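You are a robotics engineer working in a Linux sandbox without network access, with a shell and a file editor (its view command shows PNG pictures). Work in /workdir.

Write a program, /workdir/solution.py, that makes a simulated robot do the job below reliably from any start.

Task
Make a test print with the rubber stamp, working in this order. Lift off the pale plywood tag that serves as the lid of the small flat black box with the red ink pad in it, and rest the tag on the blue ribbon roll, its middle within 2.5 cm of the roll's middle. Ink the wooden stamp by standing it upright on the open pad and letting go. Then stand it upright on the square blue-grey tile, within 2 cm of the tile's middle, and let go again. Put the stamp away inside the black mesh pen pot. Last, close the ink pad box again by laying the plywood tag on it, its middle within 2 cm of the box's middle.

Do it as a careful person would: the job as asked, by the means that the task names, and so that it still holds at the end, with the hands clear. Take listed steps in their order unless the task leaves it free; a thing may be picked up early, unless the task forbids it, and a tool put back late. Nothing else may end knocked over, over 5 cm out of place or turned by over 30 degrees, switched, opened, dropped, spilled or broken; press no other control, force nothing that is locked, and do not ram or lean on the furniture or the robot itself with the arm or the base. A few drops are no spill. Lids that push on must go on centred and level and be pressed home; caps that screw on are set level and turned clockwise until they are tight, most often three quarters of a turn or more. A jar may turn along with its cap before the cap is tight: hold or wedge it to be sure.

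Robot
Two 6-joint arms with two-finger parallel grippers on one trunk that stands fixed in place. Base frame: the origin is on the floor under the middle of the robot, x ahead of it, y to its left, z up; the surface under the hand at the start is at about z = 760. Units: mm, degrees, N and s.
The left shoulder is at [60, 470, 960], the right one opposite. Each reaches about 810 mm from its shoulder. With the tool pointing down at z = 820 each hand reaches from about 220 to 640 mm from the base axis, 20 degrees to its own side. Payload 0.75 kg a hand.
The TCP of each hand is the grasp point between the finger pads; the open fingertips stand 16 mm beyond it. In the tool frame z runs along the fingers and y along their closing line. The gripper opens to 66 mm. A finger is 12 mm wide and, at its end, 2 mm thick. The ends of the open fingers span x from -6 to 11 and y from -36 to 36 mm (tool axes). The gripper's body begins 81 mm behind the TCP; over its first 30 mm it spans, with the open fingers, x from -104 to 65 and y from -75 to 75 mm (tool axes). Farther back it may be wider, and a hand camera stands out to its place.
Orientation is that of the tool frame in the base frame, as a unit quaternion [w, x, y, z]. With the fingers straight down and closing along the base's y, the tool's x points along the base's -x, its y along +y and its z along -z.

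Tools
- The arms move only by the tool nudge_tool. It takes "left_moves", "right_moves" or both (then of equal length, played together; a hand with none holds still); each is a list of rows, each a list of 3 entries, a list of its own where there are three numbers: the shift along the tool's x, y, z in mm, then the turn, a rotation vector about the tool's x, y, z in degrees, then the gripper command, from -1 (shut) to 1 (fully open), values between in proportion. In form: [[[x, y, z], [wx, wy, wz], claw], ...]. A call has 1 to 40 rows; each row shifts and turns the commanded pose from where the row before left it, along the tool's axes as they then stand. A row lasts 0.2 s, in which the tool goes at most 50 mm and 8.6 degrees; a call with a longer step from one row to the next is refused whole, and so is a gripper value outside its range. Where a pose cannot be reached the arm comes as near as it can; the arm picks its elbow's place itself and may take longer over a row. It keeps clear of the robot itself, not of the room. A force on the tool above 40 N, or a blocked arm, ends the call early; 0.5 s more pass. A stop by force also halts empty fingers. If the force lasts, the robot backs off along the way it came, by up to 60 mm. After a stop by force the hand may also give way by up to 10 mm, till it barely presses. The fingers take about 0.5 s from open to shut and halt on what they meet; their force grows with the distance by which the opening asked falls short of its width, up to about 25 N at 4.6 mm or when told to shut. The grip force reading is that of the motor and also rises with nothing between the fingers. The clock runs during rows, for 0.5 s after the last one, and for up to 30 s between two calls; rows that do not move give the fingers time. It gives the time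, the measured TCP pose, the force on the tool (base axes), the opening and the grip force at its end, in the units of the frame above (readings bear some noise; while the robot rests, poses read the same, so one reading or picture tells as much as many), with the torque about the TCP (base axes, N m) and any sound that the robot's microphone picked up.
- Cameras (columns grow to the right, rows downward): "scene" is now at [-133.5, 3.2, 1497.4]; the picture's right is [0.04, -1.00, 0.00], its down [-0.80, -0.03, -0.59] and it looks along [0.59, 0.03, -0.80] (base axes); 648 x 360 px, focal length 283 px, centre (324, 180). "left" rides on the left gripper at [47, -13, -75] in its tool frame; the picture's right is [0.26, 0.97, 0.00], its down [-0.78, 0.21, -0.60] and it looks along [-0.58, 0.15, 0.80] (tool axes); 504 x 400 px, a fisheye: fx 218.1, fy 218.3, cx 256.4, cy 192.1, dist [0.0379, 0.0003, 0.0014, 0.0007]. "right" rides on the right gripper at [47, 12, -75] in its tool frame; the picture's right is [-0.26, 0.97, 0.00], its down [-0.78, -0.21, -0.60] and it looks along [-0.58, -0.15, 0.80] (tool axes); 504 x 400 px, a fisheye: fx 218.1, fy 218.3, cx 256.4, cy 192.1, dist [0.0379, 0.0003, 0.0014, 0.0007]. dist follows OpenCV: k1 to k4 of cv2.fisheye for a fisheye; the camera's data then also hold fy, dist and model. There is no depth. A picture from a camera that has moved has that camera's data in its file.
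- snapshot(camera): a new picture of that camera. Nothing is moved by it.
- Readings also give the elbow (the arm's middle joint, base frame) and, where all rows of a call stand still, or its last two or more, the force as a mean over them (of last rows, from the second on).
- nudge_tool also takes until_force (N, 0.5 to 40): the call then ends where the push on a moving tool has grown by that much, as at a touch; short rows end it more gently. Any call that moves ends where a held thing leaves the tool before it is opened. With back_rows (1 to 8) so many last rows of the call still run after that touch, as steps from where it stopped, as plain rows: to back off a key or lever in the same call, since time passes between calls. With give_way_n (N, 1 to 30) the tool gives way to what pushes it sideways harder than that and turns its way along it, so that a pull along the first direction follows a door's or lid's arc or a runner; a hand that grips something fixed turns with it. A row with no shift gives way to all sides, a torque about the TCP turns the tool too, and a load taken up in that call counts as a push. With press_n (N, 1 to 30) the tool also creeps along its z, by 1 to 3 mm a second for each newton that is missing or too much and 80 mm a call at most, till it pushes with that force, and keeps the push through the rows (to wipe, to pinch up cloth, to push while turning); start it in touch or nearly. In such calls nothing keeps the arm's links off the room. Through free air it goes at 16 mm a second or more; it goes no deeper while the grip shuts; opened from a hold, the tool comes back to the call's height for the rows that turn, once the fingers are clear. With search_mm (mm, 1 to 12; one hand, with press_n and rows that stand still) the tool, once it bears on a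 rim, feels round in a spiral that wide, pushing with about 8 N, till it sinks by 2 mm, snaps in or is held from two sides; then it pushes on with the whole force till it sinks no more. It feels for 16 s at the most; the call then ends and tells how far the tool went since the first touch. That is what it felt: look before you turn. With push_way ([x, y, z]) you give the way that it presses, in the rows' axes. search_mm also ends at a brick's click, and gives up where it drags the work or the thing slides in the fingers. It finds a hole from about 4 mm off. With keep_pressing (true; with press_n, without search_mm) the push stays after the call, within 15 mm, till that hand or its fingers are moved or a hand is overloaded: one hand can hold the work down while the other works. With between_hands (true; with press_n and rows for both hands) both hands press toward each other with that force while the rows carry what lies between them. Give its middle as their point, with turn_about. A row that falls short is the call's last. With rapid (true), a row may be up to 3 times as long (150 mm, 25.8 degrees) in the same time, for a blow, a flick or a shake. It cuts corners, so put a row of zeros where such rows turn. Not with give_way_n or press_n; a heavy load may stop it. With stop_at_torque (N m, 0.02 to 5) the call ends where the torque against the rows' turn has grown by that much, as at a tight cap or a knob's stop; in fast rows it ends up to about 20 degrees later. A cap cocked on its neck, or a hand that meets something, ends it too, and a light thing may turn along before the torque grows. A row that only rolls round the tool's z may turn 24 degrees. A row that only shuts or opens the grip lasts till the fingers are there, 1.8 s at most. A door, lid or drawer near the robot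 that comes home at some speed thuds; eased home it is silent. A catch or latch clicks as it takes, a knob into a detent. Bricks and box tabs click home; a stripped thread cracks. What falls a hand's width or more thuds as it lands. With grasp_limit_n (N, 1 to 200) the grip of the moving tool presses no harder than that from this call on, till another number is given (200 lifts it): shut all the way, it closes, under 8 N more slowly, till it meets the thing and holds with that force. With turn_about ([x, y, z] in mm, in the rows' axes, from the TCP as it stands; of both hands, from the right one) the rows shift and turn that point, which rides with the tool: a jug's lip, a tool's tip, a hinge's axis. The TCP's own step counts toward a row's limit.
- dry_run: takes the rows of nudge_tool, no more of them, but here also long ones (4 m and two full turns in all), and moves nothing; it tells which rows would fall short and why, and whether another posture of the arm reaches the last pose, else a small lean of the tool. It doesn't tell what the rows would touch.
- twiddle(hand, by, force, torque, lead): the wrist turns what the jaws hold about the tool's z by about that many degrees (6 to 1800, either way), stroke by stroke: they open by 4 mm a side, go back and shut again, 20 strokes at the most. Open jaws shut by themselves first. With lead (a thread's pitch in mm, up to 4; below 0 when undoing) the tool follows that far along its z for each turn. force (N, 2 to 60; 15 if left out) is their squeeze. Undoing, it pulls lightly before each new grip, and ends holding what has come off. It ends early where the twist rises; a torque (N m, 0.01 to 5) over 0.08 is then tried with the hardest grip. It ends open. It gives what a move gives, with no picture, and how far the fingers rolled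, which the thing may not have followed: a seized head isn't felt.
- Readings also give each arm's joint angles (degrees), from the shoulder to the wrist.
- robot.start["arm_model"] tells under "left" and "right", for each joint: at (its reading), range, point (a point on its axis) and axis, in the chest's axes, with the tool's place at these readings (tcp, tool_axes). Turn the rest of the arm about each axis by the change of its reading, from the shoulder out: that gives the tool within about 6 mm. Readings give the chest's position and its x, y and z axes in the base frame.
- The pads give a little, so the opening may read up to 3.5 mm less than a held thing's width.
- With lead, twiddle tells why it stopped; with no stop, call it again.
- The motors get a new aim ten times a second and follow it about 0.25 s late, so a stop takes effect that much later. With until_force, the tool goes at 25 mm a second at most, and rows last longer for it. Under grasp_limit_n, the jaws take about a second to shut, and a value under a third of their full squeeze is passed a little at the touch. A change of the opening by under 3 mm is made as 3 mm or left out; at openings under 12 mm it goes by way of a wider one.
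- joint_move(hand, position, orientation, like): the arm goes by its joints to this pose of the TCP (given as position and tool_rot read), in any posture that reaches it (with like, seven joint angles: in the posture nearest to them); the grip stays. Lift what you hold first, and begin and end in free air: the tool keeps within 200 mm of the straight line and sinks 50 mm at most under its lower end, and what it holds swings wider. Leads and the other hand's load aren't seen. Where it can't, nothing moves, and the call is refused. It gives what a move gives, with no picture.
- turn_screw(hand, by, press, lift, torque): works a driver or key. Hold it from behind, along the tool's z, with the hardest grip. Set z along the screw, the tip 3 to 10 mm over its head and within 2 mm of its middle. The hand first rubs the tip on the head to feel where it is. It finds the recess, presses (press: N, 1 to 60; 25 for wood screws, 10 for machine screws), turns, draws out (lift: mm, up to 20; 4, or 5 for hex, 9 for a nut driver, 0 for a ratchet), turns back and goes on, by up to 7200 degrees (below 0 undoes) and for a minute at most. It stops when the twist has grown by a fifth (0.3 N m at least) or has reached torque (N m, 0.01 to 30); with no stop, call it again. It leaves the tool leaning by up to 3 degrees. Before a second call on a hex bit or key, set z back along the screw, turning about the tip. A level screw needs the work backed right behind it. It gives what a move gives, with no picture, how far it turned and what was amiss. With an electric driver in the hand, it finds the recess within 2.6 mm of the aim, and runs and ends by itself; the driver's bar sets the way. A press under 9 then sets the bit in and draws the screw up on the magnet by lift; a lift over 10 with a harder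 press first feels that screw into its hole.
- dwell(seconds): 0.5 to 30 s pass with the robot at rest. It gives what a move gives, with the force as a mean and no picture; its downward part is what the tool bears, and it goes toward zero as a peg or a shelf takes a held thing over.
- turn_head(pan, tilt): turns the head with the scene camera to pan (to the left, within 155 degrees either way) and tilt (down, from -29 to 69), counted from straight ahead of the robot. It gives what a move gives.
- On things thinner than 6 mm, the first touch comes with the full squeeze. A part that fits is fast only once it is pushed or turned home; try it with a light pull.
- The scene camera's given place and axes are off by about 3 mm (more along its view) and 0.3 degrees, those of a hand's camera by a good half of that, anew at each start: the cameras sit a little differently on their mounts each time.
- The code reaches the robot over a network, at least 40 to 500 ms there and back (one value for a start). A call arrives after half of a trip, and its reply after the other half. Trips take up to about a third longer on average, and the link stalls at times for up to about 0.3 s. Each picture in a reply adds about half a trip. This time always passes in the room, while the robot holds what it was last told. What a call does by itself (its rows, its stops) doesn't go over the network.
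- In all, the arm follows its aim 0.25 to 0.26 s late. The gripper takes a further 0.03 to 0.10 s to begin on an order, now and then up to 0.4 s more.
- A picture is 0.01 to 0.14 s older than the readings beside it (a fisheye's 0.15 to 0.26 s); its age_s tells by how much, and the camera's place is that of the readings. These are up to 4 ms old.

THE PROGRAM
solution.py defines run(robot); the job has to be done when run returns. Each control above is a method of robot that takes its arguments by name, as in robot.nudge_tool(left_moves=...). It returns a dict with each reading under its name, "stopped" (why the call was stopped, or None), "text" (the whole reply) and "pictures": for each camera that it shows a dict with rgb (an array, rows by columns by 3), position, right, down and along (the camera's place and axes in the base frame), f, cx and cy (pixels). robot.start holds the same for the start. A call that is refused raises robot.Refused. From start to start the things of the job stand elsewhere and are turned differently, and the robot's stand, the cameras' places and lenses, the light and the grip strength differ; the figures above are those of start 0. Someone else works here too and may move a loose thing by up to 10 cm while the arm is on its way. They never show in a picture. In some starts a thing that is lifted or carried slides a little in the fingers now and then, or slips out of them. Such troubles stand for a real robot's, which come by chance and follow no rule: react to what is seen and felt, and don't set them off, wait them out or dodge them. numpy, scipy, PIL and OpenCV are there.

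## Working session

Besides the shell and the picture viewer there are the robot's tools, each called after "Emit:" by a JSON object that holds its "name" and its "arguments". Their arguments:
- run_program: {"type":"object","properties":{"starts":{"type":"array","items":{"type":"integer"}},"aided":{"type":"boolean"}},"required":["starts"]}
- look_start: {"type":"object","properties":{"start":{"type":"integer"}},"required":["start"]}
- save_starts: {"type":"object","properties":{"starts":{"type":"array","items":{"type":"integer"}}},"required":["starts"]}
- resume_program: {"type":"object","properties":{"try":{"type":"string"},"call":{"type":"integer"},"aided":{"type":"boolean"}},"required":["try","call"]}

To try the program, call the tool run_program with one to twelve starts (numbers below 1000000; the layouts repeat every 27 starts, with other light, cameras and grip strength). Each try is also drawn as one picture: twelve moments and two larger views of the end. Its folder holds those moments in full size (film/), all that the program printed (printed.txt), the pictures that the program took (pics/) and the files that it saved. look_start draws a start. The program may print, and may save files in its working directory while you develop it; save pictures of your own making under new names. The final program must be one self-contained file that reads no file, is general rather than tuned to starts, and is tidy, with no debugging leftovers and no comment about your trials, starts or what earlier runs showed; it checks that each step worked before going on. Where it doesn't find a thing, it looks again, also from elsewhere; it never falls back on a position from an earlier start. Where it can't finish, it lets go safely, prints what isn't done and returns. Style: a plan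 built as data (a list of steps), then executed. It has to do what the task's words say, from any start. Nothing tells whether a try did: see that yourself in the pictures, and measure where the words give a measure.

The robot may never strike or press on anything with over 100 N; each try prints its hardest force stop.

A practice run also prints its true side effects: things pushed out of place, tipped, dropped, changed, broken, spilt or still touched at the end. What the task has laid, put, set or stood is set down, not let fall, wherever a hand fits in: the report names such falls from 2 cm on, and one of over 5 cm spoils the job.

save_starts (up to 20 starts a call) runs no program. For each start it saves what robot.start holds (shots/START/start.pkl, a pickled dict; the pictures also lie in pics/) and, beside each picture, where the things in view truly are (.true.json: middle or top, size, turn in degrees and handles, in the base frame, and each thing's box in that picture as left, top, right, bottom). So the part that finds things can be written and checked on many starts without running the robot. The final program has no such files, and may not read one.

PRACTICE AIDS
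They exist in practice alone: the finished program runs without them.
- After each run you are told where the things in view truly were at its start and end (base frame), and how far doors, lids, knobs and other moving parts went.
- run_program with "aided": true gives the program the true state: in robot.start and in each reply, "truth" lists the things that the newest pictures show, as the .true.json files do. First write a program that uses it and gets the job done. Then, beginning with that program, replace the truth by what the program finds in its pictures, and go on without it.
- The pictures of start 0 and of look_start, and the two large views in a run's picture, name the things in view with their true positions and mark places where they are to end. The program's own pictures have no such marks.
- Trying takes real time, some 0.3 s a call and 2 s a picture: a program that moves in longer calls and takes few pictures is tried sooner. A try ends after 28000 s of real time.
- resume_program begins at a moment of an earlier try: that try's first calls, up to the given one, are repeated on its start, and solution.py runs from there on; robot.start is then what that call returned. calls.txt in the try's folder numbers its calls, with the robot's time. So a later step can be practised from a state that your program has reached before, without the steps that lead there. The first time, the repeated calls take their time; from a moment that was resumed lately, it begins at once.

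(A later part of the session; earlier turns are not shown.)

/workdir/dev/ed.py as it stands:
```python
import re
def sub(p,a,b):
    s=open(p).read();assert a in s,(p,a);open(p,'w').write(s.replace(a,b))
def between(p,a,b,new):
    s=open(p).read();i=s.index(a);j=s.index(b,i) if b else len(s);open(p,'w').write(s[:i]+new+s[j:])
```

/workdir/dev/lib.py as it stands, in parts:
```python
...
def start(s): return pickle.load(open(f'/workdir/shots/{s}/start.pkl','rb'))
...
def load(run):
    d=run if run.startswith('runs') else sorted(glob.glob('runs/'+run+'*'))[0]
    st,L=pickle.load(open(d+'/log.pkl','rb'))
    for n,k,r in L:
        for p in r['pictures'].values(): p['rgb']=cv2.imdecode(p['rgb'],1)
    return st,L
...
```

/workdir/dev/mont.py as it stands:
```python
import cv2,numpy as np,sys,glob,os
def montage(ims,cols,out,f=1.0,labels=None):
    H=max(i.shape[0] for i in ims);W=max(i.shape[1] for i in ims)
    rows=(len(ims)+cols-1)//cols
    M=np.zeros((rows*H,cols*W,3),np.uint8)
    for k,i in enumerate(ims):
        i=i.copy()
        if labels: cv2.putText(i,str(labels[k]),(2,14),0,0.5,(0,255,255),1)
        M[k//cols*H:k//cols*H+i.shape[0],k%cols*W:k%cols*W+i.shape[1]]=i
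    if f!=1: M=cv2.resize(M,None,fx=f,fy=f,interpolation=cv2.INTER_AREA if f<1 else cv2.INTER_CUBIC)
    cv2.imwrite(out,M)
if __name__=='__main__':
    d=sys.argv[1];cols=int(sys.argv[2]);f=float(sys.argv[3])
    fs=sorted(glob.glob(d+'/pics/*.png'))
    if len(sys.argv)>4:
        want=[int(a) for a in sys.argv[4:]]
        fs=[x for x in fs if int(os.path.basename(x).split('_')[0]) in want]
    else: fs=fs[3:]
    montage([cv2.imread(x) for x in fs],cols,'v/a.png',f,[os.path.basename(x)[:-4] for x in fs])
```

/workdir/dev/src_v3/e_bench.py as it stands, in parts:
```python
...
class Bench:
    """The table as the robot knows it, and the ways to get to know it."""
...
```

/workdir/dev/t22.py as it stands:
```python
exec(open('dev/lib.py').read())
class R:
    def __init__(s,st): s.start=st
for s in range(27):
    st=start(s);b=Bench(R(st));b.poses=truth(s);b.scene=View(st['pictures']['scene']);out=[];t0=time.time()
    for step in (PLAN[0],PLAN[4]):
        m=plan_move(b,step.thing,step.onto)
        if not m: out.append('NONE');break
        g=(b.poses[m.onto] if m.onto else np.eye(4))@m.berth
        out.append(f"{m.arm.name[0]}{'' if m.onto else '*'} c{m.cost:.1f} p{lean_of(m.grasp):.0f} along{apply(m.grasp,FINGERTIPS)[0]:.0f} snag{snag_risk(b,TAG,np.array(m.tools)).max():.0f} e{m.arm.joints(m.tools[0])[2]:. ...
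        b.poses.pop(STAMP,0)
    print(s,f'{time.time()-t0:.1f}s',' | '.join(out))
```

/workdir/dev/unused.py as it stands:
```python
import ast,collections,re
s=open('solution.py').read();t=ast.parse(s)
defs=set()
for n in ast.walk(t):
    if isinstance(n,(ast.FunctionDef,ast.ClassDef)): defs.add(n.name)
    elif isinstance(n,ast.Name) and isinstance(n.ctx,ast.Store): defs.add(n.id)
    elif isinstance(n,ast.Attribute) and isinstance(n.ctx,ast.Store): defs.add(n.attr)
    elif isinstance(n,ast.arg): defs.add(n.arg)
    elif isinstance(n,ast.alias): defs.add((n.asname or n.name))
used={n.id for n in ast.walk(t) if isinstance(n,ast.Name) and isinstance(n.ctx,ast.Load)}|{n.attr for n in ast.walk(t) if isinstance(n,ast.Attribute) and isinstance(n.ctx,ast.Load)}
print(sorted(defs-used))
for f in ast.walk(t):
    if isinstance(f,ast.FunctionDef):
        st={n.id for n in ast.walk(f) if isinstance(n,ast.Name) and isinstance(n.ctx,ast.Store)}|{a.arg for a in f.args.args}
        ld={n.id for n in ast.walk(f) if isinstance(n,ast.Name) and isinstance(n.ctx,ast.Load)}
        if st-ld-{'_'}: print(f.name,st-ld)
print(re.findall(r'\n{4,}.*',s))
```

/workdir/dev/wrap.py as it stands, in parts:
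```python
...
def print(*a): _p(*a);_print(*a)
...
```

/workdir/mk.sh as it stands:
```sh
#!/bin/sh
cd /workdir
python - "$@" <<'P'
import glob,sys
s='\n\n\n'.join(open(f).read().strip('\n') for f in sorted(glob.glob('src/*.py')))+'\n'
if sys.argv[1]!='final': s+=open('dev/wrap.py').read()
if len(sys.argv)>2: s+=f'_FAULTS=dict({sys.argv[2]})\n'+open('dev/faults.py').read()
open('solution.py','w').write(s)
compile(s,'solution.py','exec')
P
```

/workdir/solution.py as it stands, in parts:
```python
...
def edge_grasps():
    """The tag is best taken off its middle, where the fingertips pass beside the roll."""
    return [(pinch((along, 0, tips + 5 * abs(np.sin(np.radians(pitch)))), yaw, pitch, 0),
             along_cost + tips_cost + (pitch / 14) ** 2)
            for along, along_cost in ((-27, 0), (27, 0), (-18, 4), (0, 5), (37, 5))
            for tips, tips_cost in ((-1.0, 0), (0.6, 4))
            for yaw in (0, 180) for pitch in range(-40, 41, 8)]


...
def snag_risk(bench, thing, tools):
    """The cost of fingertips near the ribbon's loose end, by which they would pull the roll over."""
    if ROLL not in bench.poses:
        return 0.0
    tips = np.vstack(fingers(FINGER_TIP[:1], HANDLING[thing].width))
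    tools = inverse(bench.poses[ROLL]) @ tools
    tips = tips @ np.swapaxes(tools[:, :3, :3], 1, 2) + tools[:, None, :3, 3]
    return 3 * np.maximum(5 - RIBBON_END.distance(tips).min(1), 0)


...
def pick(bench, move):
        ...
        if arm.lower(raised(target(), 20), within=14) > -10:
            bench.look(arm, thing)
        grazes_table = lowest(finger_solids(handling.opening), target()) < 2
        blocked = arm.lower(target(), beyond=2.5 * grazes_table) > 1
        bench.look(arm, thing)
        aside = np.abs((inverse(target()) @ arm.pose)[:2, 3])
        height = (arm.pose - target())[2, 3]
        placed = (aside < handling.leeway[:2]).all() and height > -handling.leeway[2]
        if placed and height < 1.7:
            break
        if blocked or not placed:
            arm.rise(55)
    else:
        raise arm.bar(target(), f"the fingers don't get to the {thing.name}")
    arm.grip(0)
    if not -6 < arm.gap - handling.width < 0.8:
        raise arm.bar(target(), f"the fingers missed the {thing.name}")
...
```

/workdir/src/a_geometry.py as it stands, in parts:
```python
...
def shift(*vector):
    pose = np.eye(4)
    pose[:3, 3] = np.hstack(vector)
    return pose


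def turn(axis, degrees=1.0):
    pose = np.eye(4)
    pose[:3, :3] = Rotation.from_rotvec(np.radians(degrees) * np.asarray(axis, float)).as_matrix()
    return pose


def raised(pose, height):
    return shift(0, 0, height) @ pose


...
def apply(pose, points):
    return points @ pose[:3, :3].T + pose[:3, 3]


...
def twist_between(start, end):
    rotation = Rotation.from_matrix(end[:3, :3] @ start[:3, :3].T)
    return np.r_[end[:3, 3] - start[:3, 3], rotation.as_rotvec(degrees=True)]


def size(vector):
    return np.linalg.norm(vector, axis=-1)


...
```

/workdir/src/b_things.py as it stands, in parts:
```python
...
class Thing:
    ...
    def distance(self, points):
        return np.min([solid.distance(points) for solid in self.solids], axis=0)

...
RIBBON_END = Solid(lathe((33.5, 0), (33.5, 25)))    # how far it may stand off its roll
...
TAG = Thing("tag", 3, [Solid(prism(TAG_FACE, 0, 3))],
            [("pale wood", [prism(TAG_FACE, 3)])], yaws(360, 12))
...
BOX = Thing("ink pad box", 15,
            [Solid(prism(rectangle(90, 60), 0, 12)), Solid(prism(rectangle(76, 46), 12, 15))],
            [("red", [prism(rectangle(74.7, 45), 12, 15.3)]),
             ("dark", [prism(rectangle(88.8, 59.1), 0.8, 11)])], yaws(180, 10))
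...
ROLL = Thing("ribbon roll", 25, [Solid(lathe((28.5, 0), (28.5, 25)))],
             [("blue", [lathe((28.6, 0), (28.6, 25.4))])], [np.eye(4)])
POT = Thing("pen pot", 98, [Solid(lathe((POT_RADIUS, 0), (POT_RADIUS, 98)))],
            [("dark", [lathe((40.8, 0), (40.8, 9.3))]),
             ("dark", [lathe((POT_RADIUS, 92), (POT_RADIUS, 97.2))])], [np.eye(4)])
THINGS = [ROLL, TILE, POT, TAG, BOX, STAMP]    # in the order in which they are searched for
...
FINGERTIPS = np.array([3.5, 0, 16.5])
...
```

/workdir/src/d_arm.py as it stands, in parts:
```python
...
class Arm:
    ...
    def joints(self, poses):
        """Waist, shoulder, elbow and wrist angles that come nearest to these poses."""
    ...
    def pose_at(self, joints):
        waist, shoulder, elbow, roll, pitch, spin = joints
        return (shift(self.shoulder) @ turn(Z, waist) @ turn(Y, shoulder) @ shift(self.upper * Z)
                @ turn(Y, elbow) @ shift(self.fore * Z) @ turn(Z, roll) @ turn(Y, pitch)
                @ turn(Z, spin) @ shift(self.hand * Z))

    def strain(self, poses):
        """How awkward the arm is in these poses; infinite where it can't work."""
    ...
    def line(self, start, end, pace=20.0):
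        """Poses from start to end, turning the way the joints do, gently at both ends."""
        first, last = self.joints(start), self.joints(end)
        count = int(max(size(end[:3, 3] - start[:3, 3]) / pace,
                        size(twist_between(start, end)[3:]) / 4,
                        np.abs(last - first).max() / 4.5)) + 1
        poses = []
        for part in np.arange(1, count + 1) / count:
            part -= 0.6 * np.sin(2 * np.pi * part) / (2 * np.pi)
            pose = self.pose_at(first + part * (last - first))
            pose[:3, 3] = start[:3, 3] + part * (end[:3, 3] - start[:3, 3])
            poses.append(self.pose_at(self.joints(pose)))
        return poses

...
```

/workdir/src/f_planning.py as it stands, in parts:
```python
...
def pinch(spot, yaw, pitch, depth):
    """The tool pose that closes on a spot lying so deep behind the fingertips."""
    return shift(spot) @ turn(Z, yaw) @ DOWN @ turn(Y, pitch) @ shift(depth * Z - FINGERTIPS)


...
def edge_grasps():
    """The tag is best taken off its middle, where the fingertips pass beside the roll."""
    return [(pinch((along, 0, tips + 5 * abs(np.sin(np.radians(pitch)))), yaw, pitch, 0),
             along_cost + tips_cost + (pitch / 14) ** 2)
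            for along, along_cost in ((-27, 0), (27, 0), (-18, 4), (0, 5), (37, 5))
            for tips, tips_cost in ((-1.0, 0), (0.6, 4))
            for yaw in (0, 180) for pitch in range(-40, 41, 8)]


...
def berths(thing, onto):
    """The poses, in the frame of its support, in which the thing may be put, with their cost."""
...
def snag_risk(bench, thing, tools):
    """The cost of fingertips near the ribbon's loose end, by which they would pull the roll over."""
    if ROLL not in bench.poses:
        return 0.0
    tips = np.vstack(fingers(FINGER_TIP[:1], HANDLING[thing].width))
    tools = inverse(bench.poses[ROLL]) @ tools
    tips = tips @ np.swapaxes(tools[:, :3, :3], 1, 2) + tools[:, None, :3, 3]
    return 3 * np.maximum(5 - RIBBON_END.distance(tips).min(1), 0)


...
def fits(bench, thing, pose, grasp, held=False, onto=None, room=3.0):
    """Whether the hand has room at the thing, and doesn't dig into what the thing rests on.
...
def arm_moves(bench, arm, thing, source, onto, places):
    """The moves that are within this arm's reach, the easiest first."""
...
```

```bash
cd /workdir && cat > /tmp/e4.py <<'E'
import sys;sys.path.insert(0,'dev')
from ed import sub,between
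A,B,C,D,E,F,G=['src/'+n+'.py' for n in 'a_geometry b_things c_vision d_arm e_bench f_planning g_moves'.split()]
sub(G,'if placed and height < 1.7:','if placed and height < (2.7 if grazes_table else 1.7):')
sub(F,'''    """The cost of fingertips near the ribbon's loose end, by which they would pull the roll over."""''','''    """The cost of fingertips near the ribbon's loose end, by which they may pull the roll over."""''')
sub(F,'''    """The tag is best taken off its middle, where the fingertips pass beside the roll."""''','''    """The tag is best taken toward one end, where the fingertips pass beside the roll."""''')
E
python /tmp/e4.py; ./mk.sh final; awk 'length>100{print FILENAME": "FNR": "length}' solution.py; python dev/unused.py; python dev/t17.py move 3 | tail -4;  python dev/t17.py tag 3 | tail -5; ./mk.sh dev
```

```text
['_', 'run']
[]
23 ink pad box [493.  -8.] z [0. 0. 1.] room 10 2.6s NONE tag->ribbon roll
move 1 of 81 fail; slowest 2.608448028564453 dry [948, 0]
24 tag [336.  -4.] z [0. 0. 1.] room 4 4.4s NONE tag->ribbon roll
26 tag [227.  78.] z [0. 0. 1.] room 17 2.0s NONE tag->ribbon roll
tag 2 of 81 fail; slowest 4.370241165161133 dry [180, 11]
```

Emit:
{"name": "run_program", "arguments": {"starts": [55,58,303,311], "aided": true}}

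```text
start 55: the program ran to its end; ended at 378 s after 273 calls; force stops 0; side effects: none; picture: runs/029_start55/film.png
truly, at the start (base frame, mm): plywood gift tag middle [430.0, -50.0, 776.0], turned 0.0 degrees; ribbon roll middle [260.0, 37.0, 772.0], turned -167.0 degrees; rubber stamp middle [273.0, -156.0, 792.0], turned -90.0 degrees; ink pad middle [430.0, -50.0, 767.0], turned 0.0 degrees; drip tile middle [410.0, -278.0, 763.0], turned 90.0 degrees; pen pot middle [422.0, 104.0, 809.0], turned -2.0 degrees; ribbon end middle [242.0, 15.0, 773.0], its own corners [[232.0, 31.0, 760.0], [257.0, 4.0, 760.0], [257.0, 4.0, 785.0], [232.0, 31.0, 785.0]], 18% lying open
truly, at the end (base frame, mm): plywood gift tag middle [428.0, -53.0, 776.0], turned 3.0 degrees; ribbon roll middle [260.0, 37.0, 772.0], turned -167.0 degrees; rubber stamp middle [419.0, 111.0, 796.0], turned -150.0 degrees; ink pad middle [429.0, -53.0, 767.0], turned 2.0 degrees; drip tile middle [411.0, -278.0, 763.0], turned 90.0 degrees; pen pot middle [421.0, 106.0, 809.0], turned -2.0 degrees; flower heart middle [526.0, 379.0, 766.0], turned -7.0 degrees; sponge middle [545.0, -380.0, 776.0]; glued petal middle [615.0, 516.0, 966.0], its own corners [[607.0, 519.0, 958.0], [606.0, 513.0, 978.0], [623.0, 512.0, 979.0], [624.0, 518.0, 959.0]], 40% lying open; finished flower middle [621.0, 535.0, 868.0], turned -90.0 degrees; glued petal middle [636.0, 535.0, 967.0], its own corners [[633.0, 527.0, 959.0], [639.0, 527.0, 979.0], [638.0, 543.0, 979.0], [633.0, 543.0, 959.0]], 38% lying open; flower heart middle [566.0, 348.0, 766.0], turned 0.0 degrees; ribbon offcut middle [576.0, -299.0, 761.0], its own corners [[560.0, -289.0, 762.0], [565.0, -308.0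, 762.0], [590.0, -303.0, 761.0], [588.0, -295.0, 761.0]], 100% lying open; hot glue stick middle [658.0, -395.0, 767.0], turned 0.0 degrees; glue gun plug middle [570.0, -700.0, 803.0], turned -90.0 degrees; hot glue stick middle [672.0, -395.0, 767.0], turned 0.0 degrees
Done: lift the tag off the box and rest it on the ribbon roll
Done: ink the stamp by standing it on the pad
Done: stand the stamp on the tile
Done: put the stamp into the pen pot
Done: close the box with the tag

start 58: the program ran to its end; ended at 348 s after 275 calls; force stops 0; side effects: none; picture: runs/029_start58/film.png
truly, at the start (base frame, mm): plywood gift tag middle [430.0, 0.0, 776.0], turned 0.0 degrees; ribbon roll middle [269.0, 128.0, 772.0], turned -149.0 degrees; rubber stamp middle [274.0, -156.0, 792.0], turned -90.0 degrees; ink pad middle [430.0, 0.0, 767.0], turned 0.0 degrees; drip tile middle [411.0, -110.0, 763.0], turned 109.0 degrees; pen pot middle [453.0, 97.0, 809.0], turned -27.0 degrees; ribbon end middle [259.0, 102.0, 773.0], its own corners [[244.0, 113.0, 760.0], [277.0, 96.0, 760.0], [277.0, 96.0, 785.0], [244.0, 113.0, 785.0]], 18% lying open; ribbon offcut middle [576.0, -249.0, 761.0], its own corners [[560.0, -239.0, 762.0], [565.0, -258.0, 762.0], [590.0, -253.0, 761.0], [588.0, -245.0, 761.0]], 100% lying open; sponge middle [545.0, -330.0, 776.0]; ribbon flower middle [618.0, 194.0, 775.0], turned -90.0 degrees; flower heart middle [526.0, 429.0, 766.0], turned -7.0 degrees; flower heart middle [566.0, 398.0, 766.0], turned 0.0 degrees
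truly, at the end (base frame, mm): plywood gift tag middle [433.0, 1.0, 776.0], turned 2.0 degrees; ribbon roll middle [269.0, 128.0, 772.0], turned -149.0 degrees; rubber stamp middle [451.0, 103.0, 796.0], turned -144.0 degrees; ink pad middle [429.0, 0.0, 767.0], turned 1.0 degrees; drip tile middle [411.0, -110.0, 763.0], turned 109.0 degrees; pen pot middle [452.0, 98.0, 809.0], turned -27.0 degrees; flower heart middle [526.0, 429.0, 766.0], turned -7.0 degrees; sponge middle [545.0, -330.0, 776.0]; flower heart middle [566.0, 398.0, 766.0], turned 0.0 degrees; ribbon end middle [259.0, 102.0, 773.0], its own corners [[244.0, 113.0, 760.0], [277.0, 95.0, 760.0], [277.0, 96.0, 785.0], [244.0, 113.0, 785.0]], 17% lying open; ribbon offcut middle [576.0, -249.0, 761.0], its own corners [[560.0, -239.0, 762.0], [565.0, -258.0, 762.0], [590.0, -253.0, 761.0], [588.0, -245.0, 761.0]], 100% lying open; glue gun plug middle [570.0, -650.0, 803.0], turned -90.0 degrees; hot glue stick middle [658.0, -345.0, 767.0], turned 0.0 degrees; hot glue stick middle [672.0, -345.0, 767.0], turned 0.0 degrees; glue stick tray middle [680.0, -345.0, 768.0], turned -90.0 degrees
Done: lift the tag off the box and rest it on the ribbon roll
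Done: ink the stamp by standing it on the pad
Done: stand the stamp on the tile
Done: put the stamp into the pen pot
Setback: the left arm refused to move: row 16 steps farther than a row can; nothing moved
Done: close the box with the tag

start 303: the program ran to its end; ended at 274 s after 263 calls; force stops 0; side effects: none; picture: runs/029_start303/film.png
truly, at the start (base frame, mm): plywood gift tag middle [430.0, -50.0, 776.0], turned 0.0 degrees; ribbon roll middle [277.0, 105.0, 772.0], turned 130.0 degrees; rubber stamp middle [333.0, -138.0, 792.0], turned -90.0 degrees; ink pad middle [430.0, -50.0, 767.0], turned 0.0 degrees; drip tile middle [451.0, -133.0, 763.0], turned -178.0 degrees; pen pot middle [435.0, 227.0, 809.0], turned 127.0 degrees; ribbon end middle [250.0, 111.0, 773.0], its own corners [[258.0, 127.0, 760.0], [246.0, 92.0, 760.0], [247.0, 92.0, 785.0], [258.0, 127.0, 785.0]], 18% lying open; flower heart middle [526.0, 379.0, 766.0], turned -7.0 degrees; flower heart middle [566.0, 348.0, 766.0], turned 0.0 degrees; ribbon flower middle [618.0, 144.0, 775.0], turned -90.0 degrees
truly, at the end (base frame, mm): plywood gift tag middle [432.0, -51.0, 776.0], turned 0.0 degrees; ribbon roll middle [277.0, 105.0, 772.0], turned 130.0 degrees; rubber stamp middle [432.0, 227.0, 796.0], turned -151.0 degrees; ink pad middle [430.0, -51.0, 767.0], turned 1.0 degrees; drip tile middle [451.0, -133.0, 763.0], turned -178.0 degrees; pen pot middle [434.0, 228.0, 809.0], turned 127.0 degrees; flower heart middle [526.0, 379.0, 766.0], turned -7.0 degrees; sponge middle [545.0, -380.0, 776.0]; finished flower middle [621.0, 535.0, 868.0], turned -90.0 degrees; glued petal middle [636.0, 535.0, 967.0], its own corners [[633.0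, 527.0, 959.0], [639.0, 527.0, 979.0], [638.0, 543.0, 979.0], [633.0, 543.0, 959.0]], 38% lying open; ribbon end middle [250.0, 111.0, 773.0], its own corners [[258.0, 127.0, 760.0], [246.0, 92.0, 760.0], [247.0, 92.0, 785.0], [258.0, 127.0, 785.0]], 18% lying open; flower heart middle [566.0, 348.0, 766.0], turned 0.0 degrees; ribbon offcut middle [576.0, -298.0, 761.0], its own corners [[560.0, -288.0, 762.0], [566.0, -308.0, 762.0], [590.0, -303.0, 761.0], [588.0, -295.0, 761.0]], 100% lying open; hot glue stick middle [658.0, -395.0, 767.0], turned 0.0 degrees; hot glue stick middle [672.0, -395.0, 767.0], turned 0.0 degrees
Done: lift the tag off the box and rest it on the ribbon roll
Done: ink the stamp by standing it on the pad
Done: stand the stamp on the tile
Done: put the stamp into the pen pot
Done: close the box with the tag

start 311: the program ran to its end; ended at 269 s after 218 calls; force stops 0; side effects: none; picture: runs/029_start311/film.png
truly, at the start (base frame, mm): plywood gift tag middle [430.0, -50.0, 776.0], turned 0.0 degrees; ribbon roll middle [269.0, 87.0, 772.0], turned 150.0 degrees; rubber stamp middle [267.0, -93.0, 792.0], turned -90.0 degrees; ink pad middle [430.0, -50.0, 767.0], turned 0.0 degrees; drip tile middle [485.0, -227.0, 763.0], turned 154.0 degrees; pen pot middle [379.0, 76.0, 809.0], turned -48.0 degrees; ribbon end middle [241.0, 83.0, 773.0], its own corners [[244.0, 102.0, 760.0], [244.0, 65.0, 760.0], [245.0, 65.0, 785.0], [244.0, 102.0, 785.0]], 18% lying open; ribbon offcut middle [576.0, -298.0, 761.0], its own corners [[560.0, -288.0, 762.0], [566.0, -308.0, 762.0], [590.0, -303.0, 761.0], [588.0, -295.0, 761.0]], 100% lying open; sponge middle [545.0, -380.0, 776.0]
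truly, at the end (base frame, mm): plywood gift tag middle [430.0, -52.0, 776.0], turned 1.0 degrees; ribbon roll middle [269.0, 87.0, 772.0], turned 150.0 degrees; rubber stamp middle [379.0, 79.0, 796.0], turned -151.0 degrees; ink pad middle [430.0, -51.0, 767.0], turned 1.0 degrees; drip tile middle [486.0, -227.0, 763.0], turned 154.0 degrees; pen pot middle [377.0, 73.0, 809.0], turned -48.0 degrees; glued petal middle [589.0, 538.0, 954.0], its own corners [[596.0, 546.0, 949.0], [581.0, 548.0, 963.0], [579.0, 531.0, 962.0], [595.0, 529.0, 949.0]], 82% lying open; glued petal middle [601.0, 511.0, 954.0], its own corners [[598.0, 521.0, 948.0], [589.0, 509.0, 963.0], [603.0, 499.0, 963.0], [612.0, 513.0, 950.0]], 84% lying open; glued petal middle [597.0, 535.0, 965.0], its own corners [[600.0, 543.0, 958.0], [593.0, 543.0, 977.0], [593.0, 527.0, 977.0], [600.0, 527.0, 958.0]], 44% lying open; flower heart middle [526.0, 379.0, 766.0], turned -7.0 degrees; sponge middle [545.0, -380.0, 776.0]; glued petal middle [615.0, 516.0, 966.0], its own corners [[607.0, 519.0, 958.0], [606.0, 513.0, 978.0], [623.0, 512.0, 979.0], [624.0, 518.0, 959.0]], 40% lying open; glued petal middle [626.0, 509.0, 955.0], its own corners [[616.0, 512.0, 950.0], [621.0, 497.0, 964.0], [637.0, 503.0, 965.0], [632.0, 518.0, 951.0]], 81% lying open; glued petal middle [605.0, 561.0, 954.0], its own corners [[615.0, 558.0, 949.0], [608.0, 573.0, 962.0], [593.0, 566.0, 962.0], [600.0, 551.0, 949.0]], 83% lying open; glued petal middle [616.0, 555.0, 966.0], its own corners [[624.0, 552.0, 959.0], [623.0, 558.0, 979.0], [607.0, 558.0, 978.0], [608.0, 551.0, 958.0]], 39% lying open; finished flower middle [621.0, 535.0, 868.0], turned -90.0 degrees
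Done: lift the tag off the box and rest it on the ribbon roll
Done: ink the stamp by standing it on the pad
Done: stand the stamp on the tile
Done: put the stamp into the pen pot
Done: close the box with the tag
```

```bash
cd /workdir && grep -B8 -A8 "refused" runs/029_start58/dbg.txt | cut -c1-190; cat dev/jts.py
```

```text
[227] survey ribb? [262.4 127.9 760. ] y-4 l0 | tile [ 404.  -110.6  759.9] y19 l0 | tag [268.1 133.3 785. ] y-103 l0 | ink  [423.4   0.2 760. ] y1 l0
[227] PLAN left tag -> ink pad box cost 9.2 grasp [-40.3   0.   12.6] lean 40 [ 0.  0. 15.] y0 l0
[231]  look left tag ribb:16/62 pen :127/147 ink :216/277 tag:177/177 stam:92/155 x1 err [ 0.1  0.8  9.3 -2.9  1.4  1.2] [265.7 135.1 785. ] y-103 l0
[235]   lower [-0.3  0.5 13.8 -1.1 -0.7  0.2] lead [ 2.7 -1.8  8.9]
[236]  look left tag ribb:19/49 pen :58/64 ink :50/83 tag:176/177 stam:32/47 x1 err [ 1.1  0.7  8.1 -2.8  1.7  1.8] [264.9 135.3 785. ] y-103 l0
[244]   lower [-2.2  0.6 -0.9 -0.5  0.1 -0. ] lead [-0.6 -1.4  5.8]
[245]  look left tag ribb:16/32 pen :43/44 tag:174/177 x1 err [ 2.6 -0.5  8.3 -2.7  1.2  1.9] [265.1 134.9 785. ] y-102 l0
[246]   grip 0 48.7 [274.  173.7 797. ]
[247] Setback: the left arm refused to move: row 16 steps farther than a row can; nothing moved
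[249] survey ribb [261.2 130.  760. ] y-4 l0 | tile [ 404.  -110.6  759.9] y19 l0 | pen  [442.9  97.7 759.9] y-2 l0 | ink  [420.5   2.  760. ] y0 l0 | stam [448.9  97.4 764. ] y40 l0
[249] PLAN left tag -> ink pad box cost 0.9 grasp [-40.3   0.   12.6] lean 40 [ 0.  0. 15.] y0 l0
[253]  load tag:153/167 gap 48.7 grasp [-41.2  -0.1  10.9] z [ 40.3   0.2 -40.7]
[253]  look left ink pad box tile:41/91 pen :100/126 ink :214/222 stam:59/84 x1 err [-3.2  8.6 -4.7 -0.3  1.7  2.6] [425.2  -3.  760. ] y1 l0
[268]   lower [ 0.3  0.  -3.6 -0.3 -0.6 -0.1] lead [ 2.2 -0.3  9.4]
[269]   grip 57.0 56.8 [384.1  -5.  782.1]
[271]  look left tag tile:57/57 pen :129/157 ink :181/311 stam:86/142 tag:175/177 x1 err [-1.3 10.9 -2.8 -0.3  2.3  2.5] [426.8  -2.1 775. ] y2 l0
[271] Done: close the box with the tag
import sys
exec(open('dev/lib.py').read())
st,L=load(sys.argv[1]);a,b=int(sys.argv[2]),int(sys.argv[3])
for i,(n,k,r) in enumerate(L,1):
    if a<=i<=b and n=='nudge_tool':
        h='left' if 'left_moves' in k else 'right'
        print(i,h,r[h+'_joint angles'],r['text'][:200].replace('\n',' | ') if len(sys.argv)>4 else '')
print(st['arm_model']['left']['range'])
```

```bash
cd /workdir && head -24 runs/029_start58/dbg.txt | cut -c1-190; cat > dev/t24.py <<'E'
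exec(open('dev/lib.py').read())
st,L=load('029_start58');S=pickle.load(open('runs/029_start58/st.pkl','rb'))
class R: start=st
b=Bench(R);by={t.name:t for t in THINGS}
s=[x for x in S if x[0]<=227][-1];b.poses={by[k]:v for k,v in s[7].items()}
b.poses[ROLL]=shift(262.4,127.9,760);b.poses[TAG]=shift(268.1,133.3,785)@turn(Z,-103);b.poses[BOX]=shift(423.4,0.2,760)@turn(Z,1);b.poses[POT]=shift(443,98,760)
a=b.arms[0]
for m in itertools.islice(arm_moves(b,a,TAG,b.poses[TAG],BOX,berths(TAG,BOX)),14):
    print(f'{m.cost:.1f}',apply(m.grasp,FINGERTIPS),f'p{np.degrees(np.arcsin(m.grasp[2,0])):.0f}',snag_risk(b,TAG,np.array(m.tools)),a.joints(m.tools[0]).round(),a.joints(m.tools[1]).round(),fits(b,TAG,b.poses[BOX]@m.berth,m.grasp,True,BOX))
E
python dev/t24.py
```

```text
[2] calib fing:99/148 [ 44.  -10.1 -74.1]
[4] calib fing:99/148 [ 45.8  12.4 -74.4]
[6] survey ribb [260.7 128.3 760. ] y2 l0 | tile [ 403.7 -107.7  760. ] y22 l0 | pen  [444.4  98.6 760. ] y3 l0 | tag [420.    2.7 775. ] y0 l0 | ink  [419.3  -1.3 760. ] y-3 l0 | stam [ 267
[6] PLAN left tag -> ribbon roll cost 0.9 grasp [-25.8   0.   16.5] lean 8 [ 2.3  8.7 25. ] y-105 l0
[10]  look left tag ribb:51/52 tile:143/143 pen :164/178 tag:176/177 ink :171/256 x5 err [-8.9  7.5  3.8 -1.2  3.7  0.6] [420.7   1.2 775. ] y-0 l0
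[16]   lower [ 0.4 -2.1 12.8 -0.5 -0.1 -0. ] lead [ 2.3 -2.6  7.7]
[17]  look left tag tile:104/105 pen :71/78 tag:176/177 ink :157/219 x1 err [-8.9  7.3  2.8 -0.9  3.6  0.7] [420.5   1.  775. ] y-0 l0
[25]   lower [-1.8  1.3  0.4 -0.   0.1 -0. ] lead [-1.  -0.2  4. ]
[26]  look left tag tile:35/40 pen :42/48 tag:177/177 ink :73/120 x1 err [-8.8  7.5  3.3 -0.7  3.9  1. ] [420.7   1.2 775. ] y-1 l0
[27]   grip 0 48.7 [394.7   1.1 795.1]
[30]  load tag:149/164 gap 48.7 grasp [-25.8   0.1  18.2] z [  7.6  -0.1 -56.8]
[30]  look left ribbon roll ribb:132/153 pen :127/139 ink :87/136 x1 err [-8.6  8.2  5.5 -0.6  3.2  1.3] [260.3 131.1 760. ] y1 l0
[43]   lower [ 1.1 -0.5 -0.2 -0.8 -0.9  0.4] lead [ 3.8 -1.1 10.3]
[44]   grip 57.0 56.8 [268.1 164.  800.8]
[46]  look left tag ribb:34/48 pen :149/169 tag:176/177 x1 err [-8.8  6.9  3.9 -1.1  2.8  1.2] [264.4 137.9 785. ] y-103 l0
[46] Done: lift the tag off the box and rest it on the ribbon roll
[48] survey tile [ 400.  -109.3  760. ] y17 l0 | pen  [444.7  98.5 759.9] y10 l0 | ink  [420.9   0.5 760. ] y-0 l0 | stam [ 267.9 -155.4  760. ] y90 l0
[48] PLAN right stamp -> ink pad box cost 1.3 grasp [ 2.2  0.6 57.5] lean 10 [ 0.  0. 15.] y15 l0
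[52]  look right stamp tile:141/168 ink :45/66 stam:93/118 x5 err [-10.2   2.9   1.1  -2.   -0.9  -0. ] [ 264.4 -153.7  760. ] y90 l0
[58]   lower [ 1.2  0.   7.   0.5 -0.4  0.2] lead [2.5 2.3 7.6]
[59]  look right stamp tile:137/198 ink :17/17 stam:114/130 x1 err [-9.4  2.3 -1.  -0.8 -0.5 -0. ] [ 264.7 -153.8  760. ] y90 l0
[67]   lower [-0.2 -0.2 -0.5  0.5 -0.5 -0.2] lead [3.5 1.3 7.1]
[68]  look right stamp tile:123/144 stam:118/136 x1 err [-9.   2.5 -0.5 -0.7 -0.1 -0. ] [ 264.9 -153.7  760. ] y90 l0
[69]   grip 0 23.0 [ 263.2 -150.6  817.4]
9.2 [-27.     0.     2.21] p40 [0. 0.] [-35.  32. 121. -77.  38. -44.] [-68.  60.  65.  50.  51.  80.] True
9.6 [-27.     0.     1.65] p32 [2.77 0.  ] [-39.  30. 118. -63.  32. -61.] [-65.  60.  62.  38.  51.  91.] True
9.7 [-27.    0.   -0.3] p-8 [8.64 0.  ] [-52.  31. 107. -10.  38.  59.] [-57.  66.  43.   7.  67. -60.] True
10.4 [-27.     0.     2.63] p-24 [1.67 0.  ] [-44.  29. 115. -43.  31.  95.] [-62.  60.  56.  26.  55. -77.] True
10.5 [-27.     0.     1.65] p-32 [2.77 0.  ] [-40.  30. 118. -62.  32. 117.] [-65.  60.  61.  38.  52. -88.] True
10.8 [-27.     0.     0.38] p-16 [8.36 0.  ] [-48.  30. 111. -25.  32.  75.] [-59.  63.  50.  16.  60. -67.] True
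10.8 [-27.   0.  -1.] p0 [8.69 0.  ] [-56.  34. 102.  -0.  44.  47.] [-54.  71.  33.   0.  76. -55.] True
10.9 [-27.     0.     3.25] p32 [0. 0.] [-39.  30. 118. -63.  32. -62.] [-65.  60.  62.  38.  52.  91.] True
11.0 [-27.     0.     2.63] p24 [1.67 0.  ] [-43.  29. 115. -44.  30. -83.] [-63.  60.  57.  27.  54. 102.] True
11.2 [-27.     0.     1.03] p-24 [6.47 0.  ] [-44.  29. 115. -43.  30.  95.] [-62.  61.  56.  26.  55. -77.] True
11.4 [-27.     0.     2.21] p-40 [0. 0.] [-36.  32. 120. -77.  37. 135.] [-67.  60.  64.  50.  51. -99.] True
11.8 [-27.     0.     3.25] p-32 [0. 0.] [-40.  30. 118. -62.  32. 116.] [-65.  60.  61.  38.  52. -87.] True
11.8 [-27.     0.     1.03] p24 [6.47 0.  ] [-43.  29. 115. -44.  30. -83.] [-63.  60.  57.  27.  54. 102.] True
12.0 [-27.     0.     1.98] p-16 [5.59 0.  ] [-48.  29. 111. -25.  33.  75.] [-59.  62.  50.  16.  60. -67.] True
```

```bash
cd /workdir && cat > /tmp/e5.py <<'E'
import sys;sys.path.insert(0,'dev')
from ed import sub,between
A,B,C,D,E,F,G=['src/'+n+'.py' for n in 'a_geometry b_things c_vision d_arm e_bench f_planning g_moves'.split()]
sub(D,'''        count = int(max(size(end[:3, 3] - start[:3, 3]) / pace,
                        size(twist_between(start, end)[3:]) / 4,
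                        np.abs(last - first).max() / 4.5)) + 1
''','''        quarters = [self.pose_at(joints) for joints in np.linspace(first, last, 5)]
        swing = 4 * max(size(twist_between(*pair)[3:]) for pair in zip(quarters, quarters[1:]))
        count = int(max(size(end[:3, 3] - start[:3, 3]) / pace, swing / 4,
                        np.abs(last - first).max() / 4.5)) + 1
''')
sub(F,'((-27, 0), (27, 0), (-18, 4), (0, 5), (37, 5))','((-27, 0), (27, 0), (-30, 2), (32, 1.5), (-18, 4), (0, 5), (38, 5))')
sub(F,'''            for along, along_cost in ((-27, 0), (27, 0), (-30, 2), (32, 1.5), (-18, 4), (0, 5), (38, 5))
''','''            for along, along_cost in places
''')
sub(F,'''    return [(pinch((along, 0, tips''','''    places = (-27, 0), (27, 0), (32, 1.5), (-30, 2), (-18, 4), (0, 5), (38, 5)
    return [(pinch((along, 0, tips''')
sub(F,'return 3 * np.maximum(5 - RIBBON_END.distance(tips).min(1), 0)','return np.maximum(5 - RIBBON_END.distance(tips).min(1), 0) ** 2 / 2')
E
python /tmp/e5.py; python dev/t24.py | head -4; python dev/t22.py | awk '{print $3,$4,$5,$6,$7,"|",$10,$11,$12,$13,$14}' | sort | uniq -c | sort -rn | head -30; cat > dev/t25.py <<'E'
# longest row over random planned moves
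exec(open('dev/lib.py').read())
class R: start=start(0)
b=Bench(R);rng=np.random.default_rng(0);worst=[]
for a in b.arms:
    P=[]
    while len(P)<400:
        T=pinch((rng.uniform(230,600),rng.uniform(-300,300),rng.uniform(765,900)),rng.uniform(0,360),rng.uniform(-52,52),0)
        if a.strain(T)<12 and a.strain(raised(T,50))<12: P.append(raised(T,50))
    for s,e in list(zip(P,P[1:]))+[(a.parking,p) for p in P[:150]]:
        Q=[s]+a.line(s,e);J=a.joints(np.array(Q));lead=np.r_[0,1.3*(np.diff(J[:,1])<0)]
        Q=[a.pose_at(j-(0,l,0,0,0,0)) for j,l in zip(J,lead)]
        tw=np.array([twist_between(x,y) for x,y in zip(Q,Q[1:])]);worst.append((size(tw[:,:3]).max(),size(tw[:,3:]).max(),J[:,4].min()))
w=np.array(worst);print(len(w),w.max(0),(w[:,0]>50).sum(),(w[:,1]>8.6).sum(),w[(w[:,1]>8.6)|(w[:,0]>50)][:10])
E
python dev/t25.py
```

```text
3.1 [-30.    0.   -0.3] p-8 [0.1 0. ] [-52.  31. 107. -10.  37.  59.] [-57.  65.  44.   7.  67. -61.] True
3.9 [-30.   0.  -1.] p0 [0.1 0. ] [-55.  33. 102.   0.  44.  48.] [-54.  70.  34.   0.  76. -55.] True
4.5 [-30.     0.     0.38] p-16 [0.06 0.  ] [-48.  29. 111. -25.  32.  75.] [-60.  62.  51.  16.  60. -68.] True
5.2 [-27.    0.   -0.3] p-8 [4.15 0.  ] [-52.  31. 107. -10.  38.  59.] [-57.  66.  43.   7.  67. -60.] True
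      4 l c0.0 p0 along-27 snag0 | l c0.0 p0 along-27 snag0
      3 r c0.1 p0 along-27 snag0 | r c0.1 p0 along-27 snag0
      3 r c0.0 p0 along-27 snag0 | r c0.0 p0 along-27 snag0
      2 r c0.7 p8 along-27 snag0 | r c0.7 p8 along-27 snag0
      2 r c0.4 p8 along27 snag0 | r c0.4 p8 along27 snag0
      2 r c0.0 p0 along27 snag0 | r c0.0 p0 along27 snag0
      1 r c1.1 p8 along-27 snag0 | r c1.1 p8 along-27 snag0
      1 r c0.5 p0 along-27 snag0 | r c0.5 p0 along-27 snag0
      1 r c0.3 p0 along-27 snag0 | r c0.3 p0 along-27 snag0
      1 r c0.2 p0 along-27 snag0 | r c0.2 p0 along-27 snag0
      1 l c1.1 p8 along-27 snag0 | l c1.1 p8 along-27 snag0
      1 l c1.0 p8 along-27 snag0 | l c1.0 p8 along-27 snag0
      1 l c0.9 p8 along-27 snag0 | l c0.9 p8 along-27 snag0
      1 l c0.6 p8 along-27 snag0 | l c0.6 p8 along-27 snag0
      1 l c0.4 p0 along-27 snag0 | l c0.4 p0 along-27 snag0
      1 l c0.3 p0 along-27 snag0 | l c0.3 p0 along-27 snag0
      1 l c0.1 p0 along-27 snag0 | l c0.1 p0 along-27 snag0
1098 [ 41.59   6.96 103.68] 0 0 []
```

```bash
cd /workdir && cat mk.sh && ./mk.sh final && wc -l solution.py && awk 'length>100' solution.py && python dev/unused.py && python -c "import ast;ast.parse(open('solution.py').read());print('ok')" && grep -n -i "truth\|open(\|pickle\|debug" solution.py
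```

```text
#!/bin/sh
cd /workdir
python - "$@" <<'P'
import glob,sys
s='\n\n\n'.join(open(f).read().strip('\n') for f in sorted(glob.glob('src/*.py')))+'\n'
if sys.argv[1]!='final': s+=open('dev/wrap.py').read()
if len(sys.argv)>2: s+=f'_FAULTS=dict({sys.argv[2]})\n'+open('dev/faults.py').read()
open('solution.py','w').write(s)
compile(s,'solution.py','exec')
P
1359 solution.py
['_', 'run']
[]
ok
543:    """One arm: its kinematics, its readings, and how they differ from the truth."""
```

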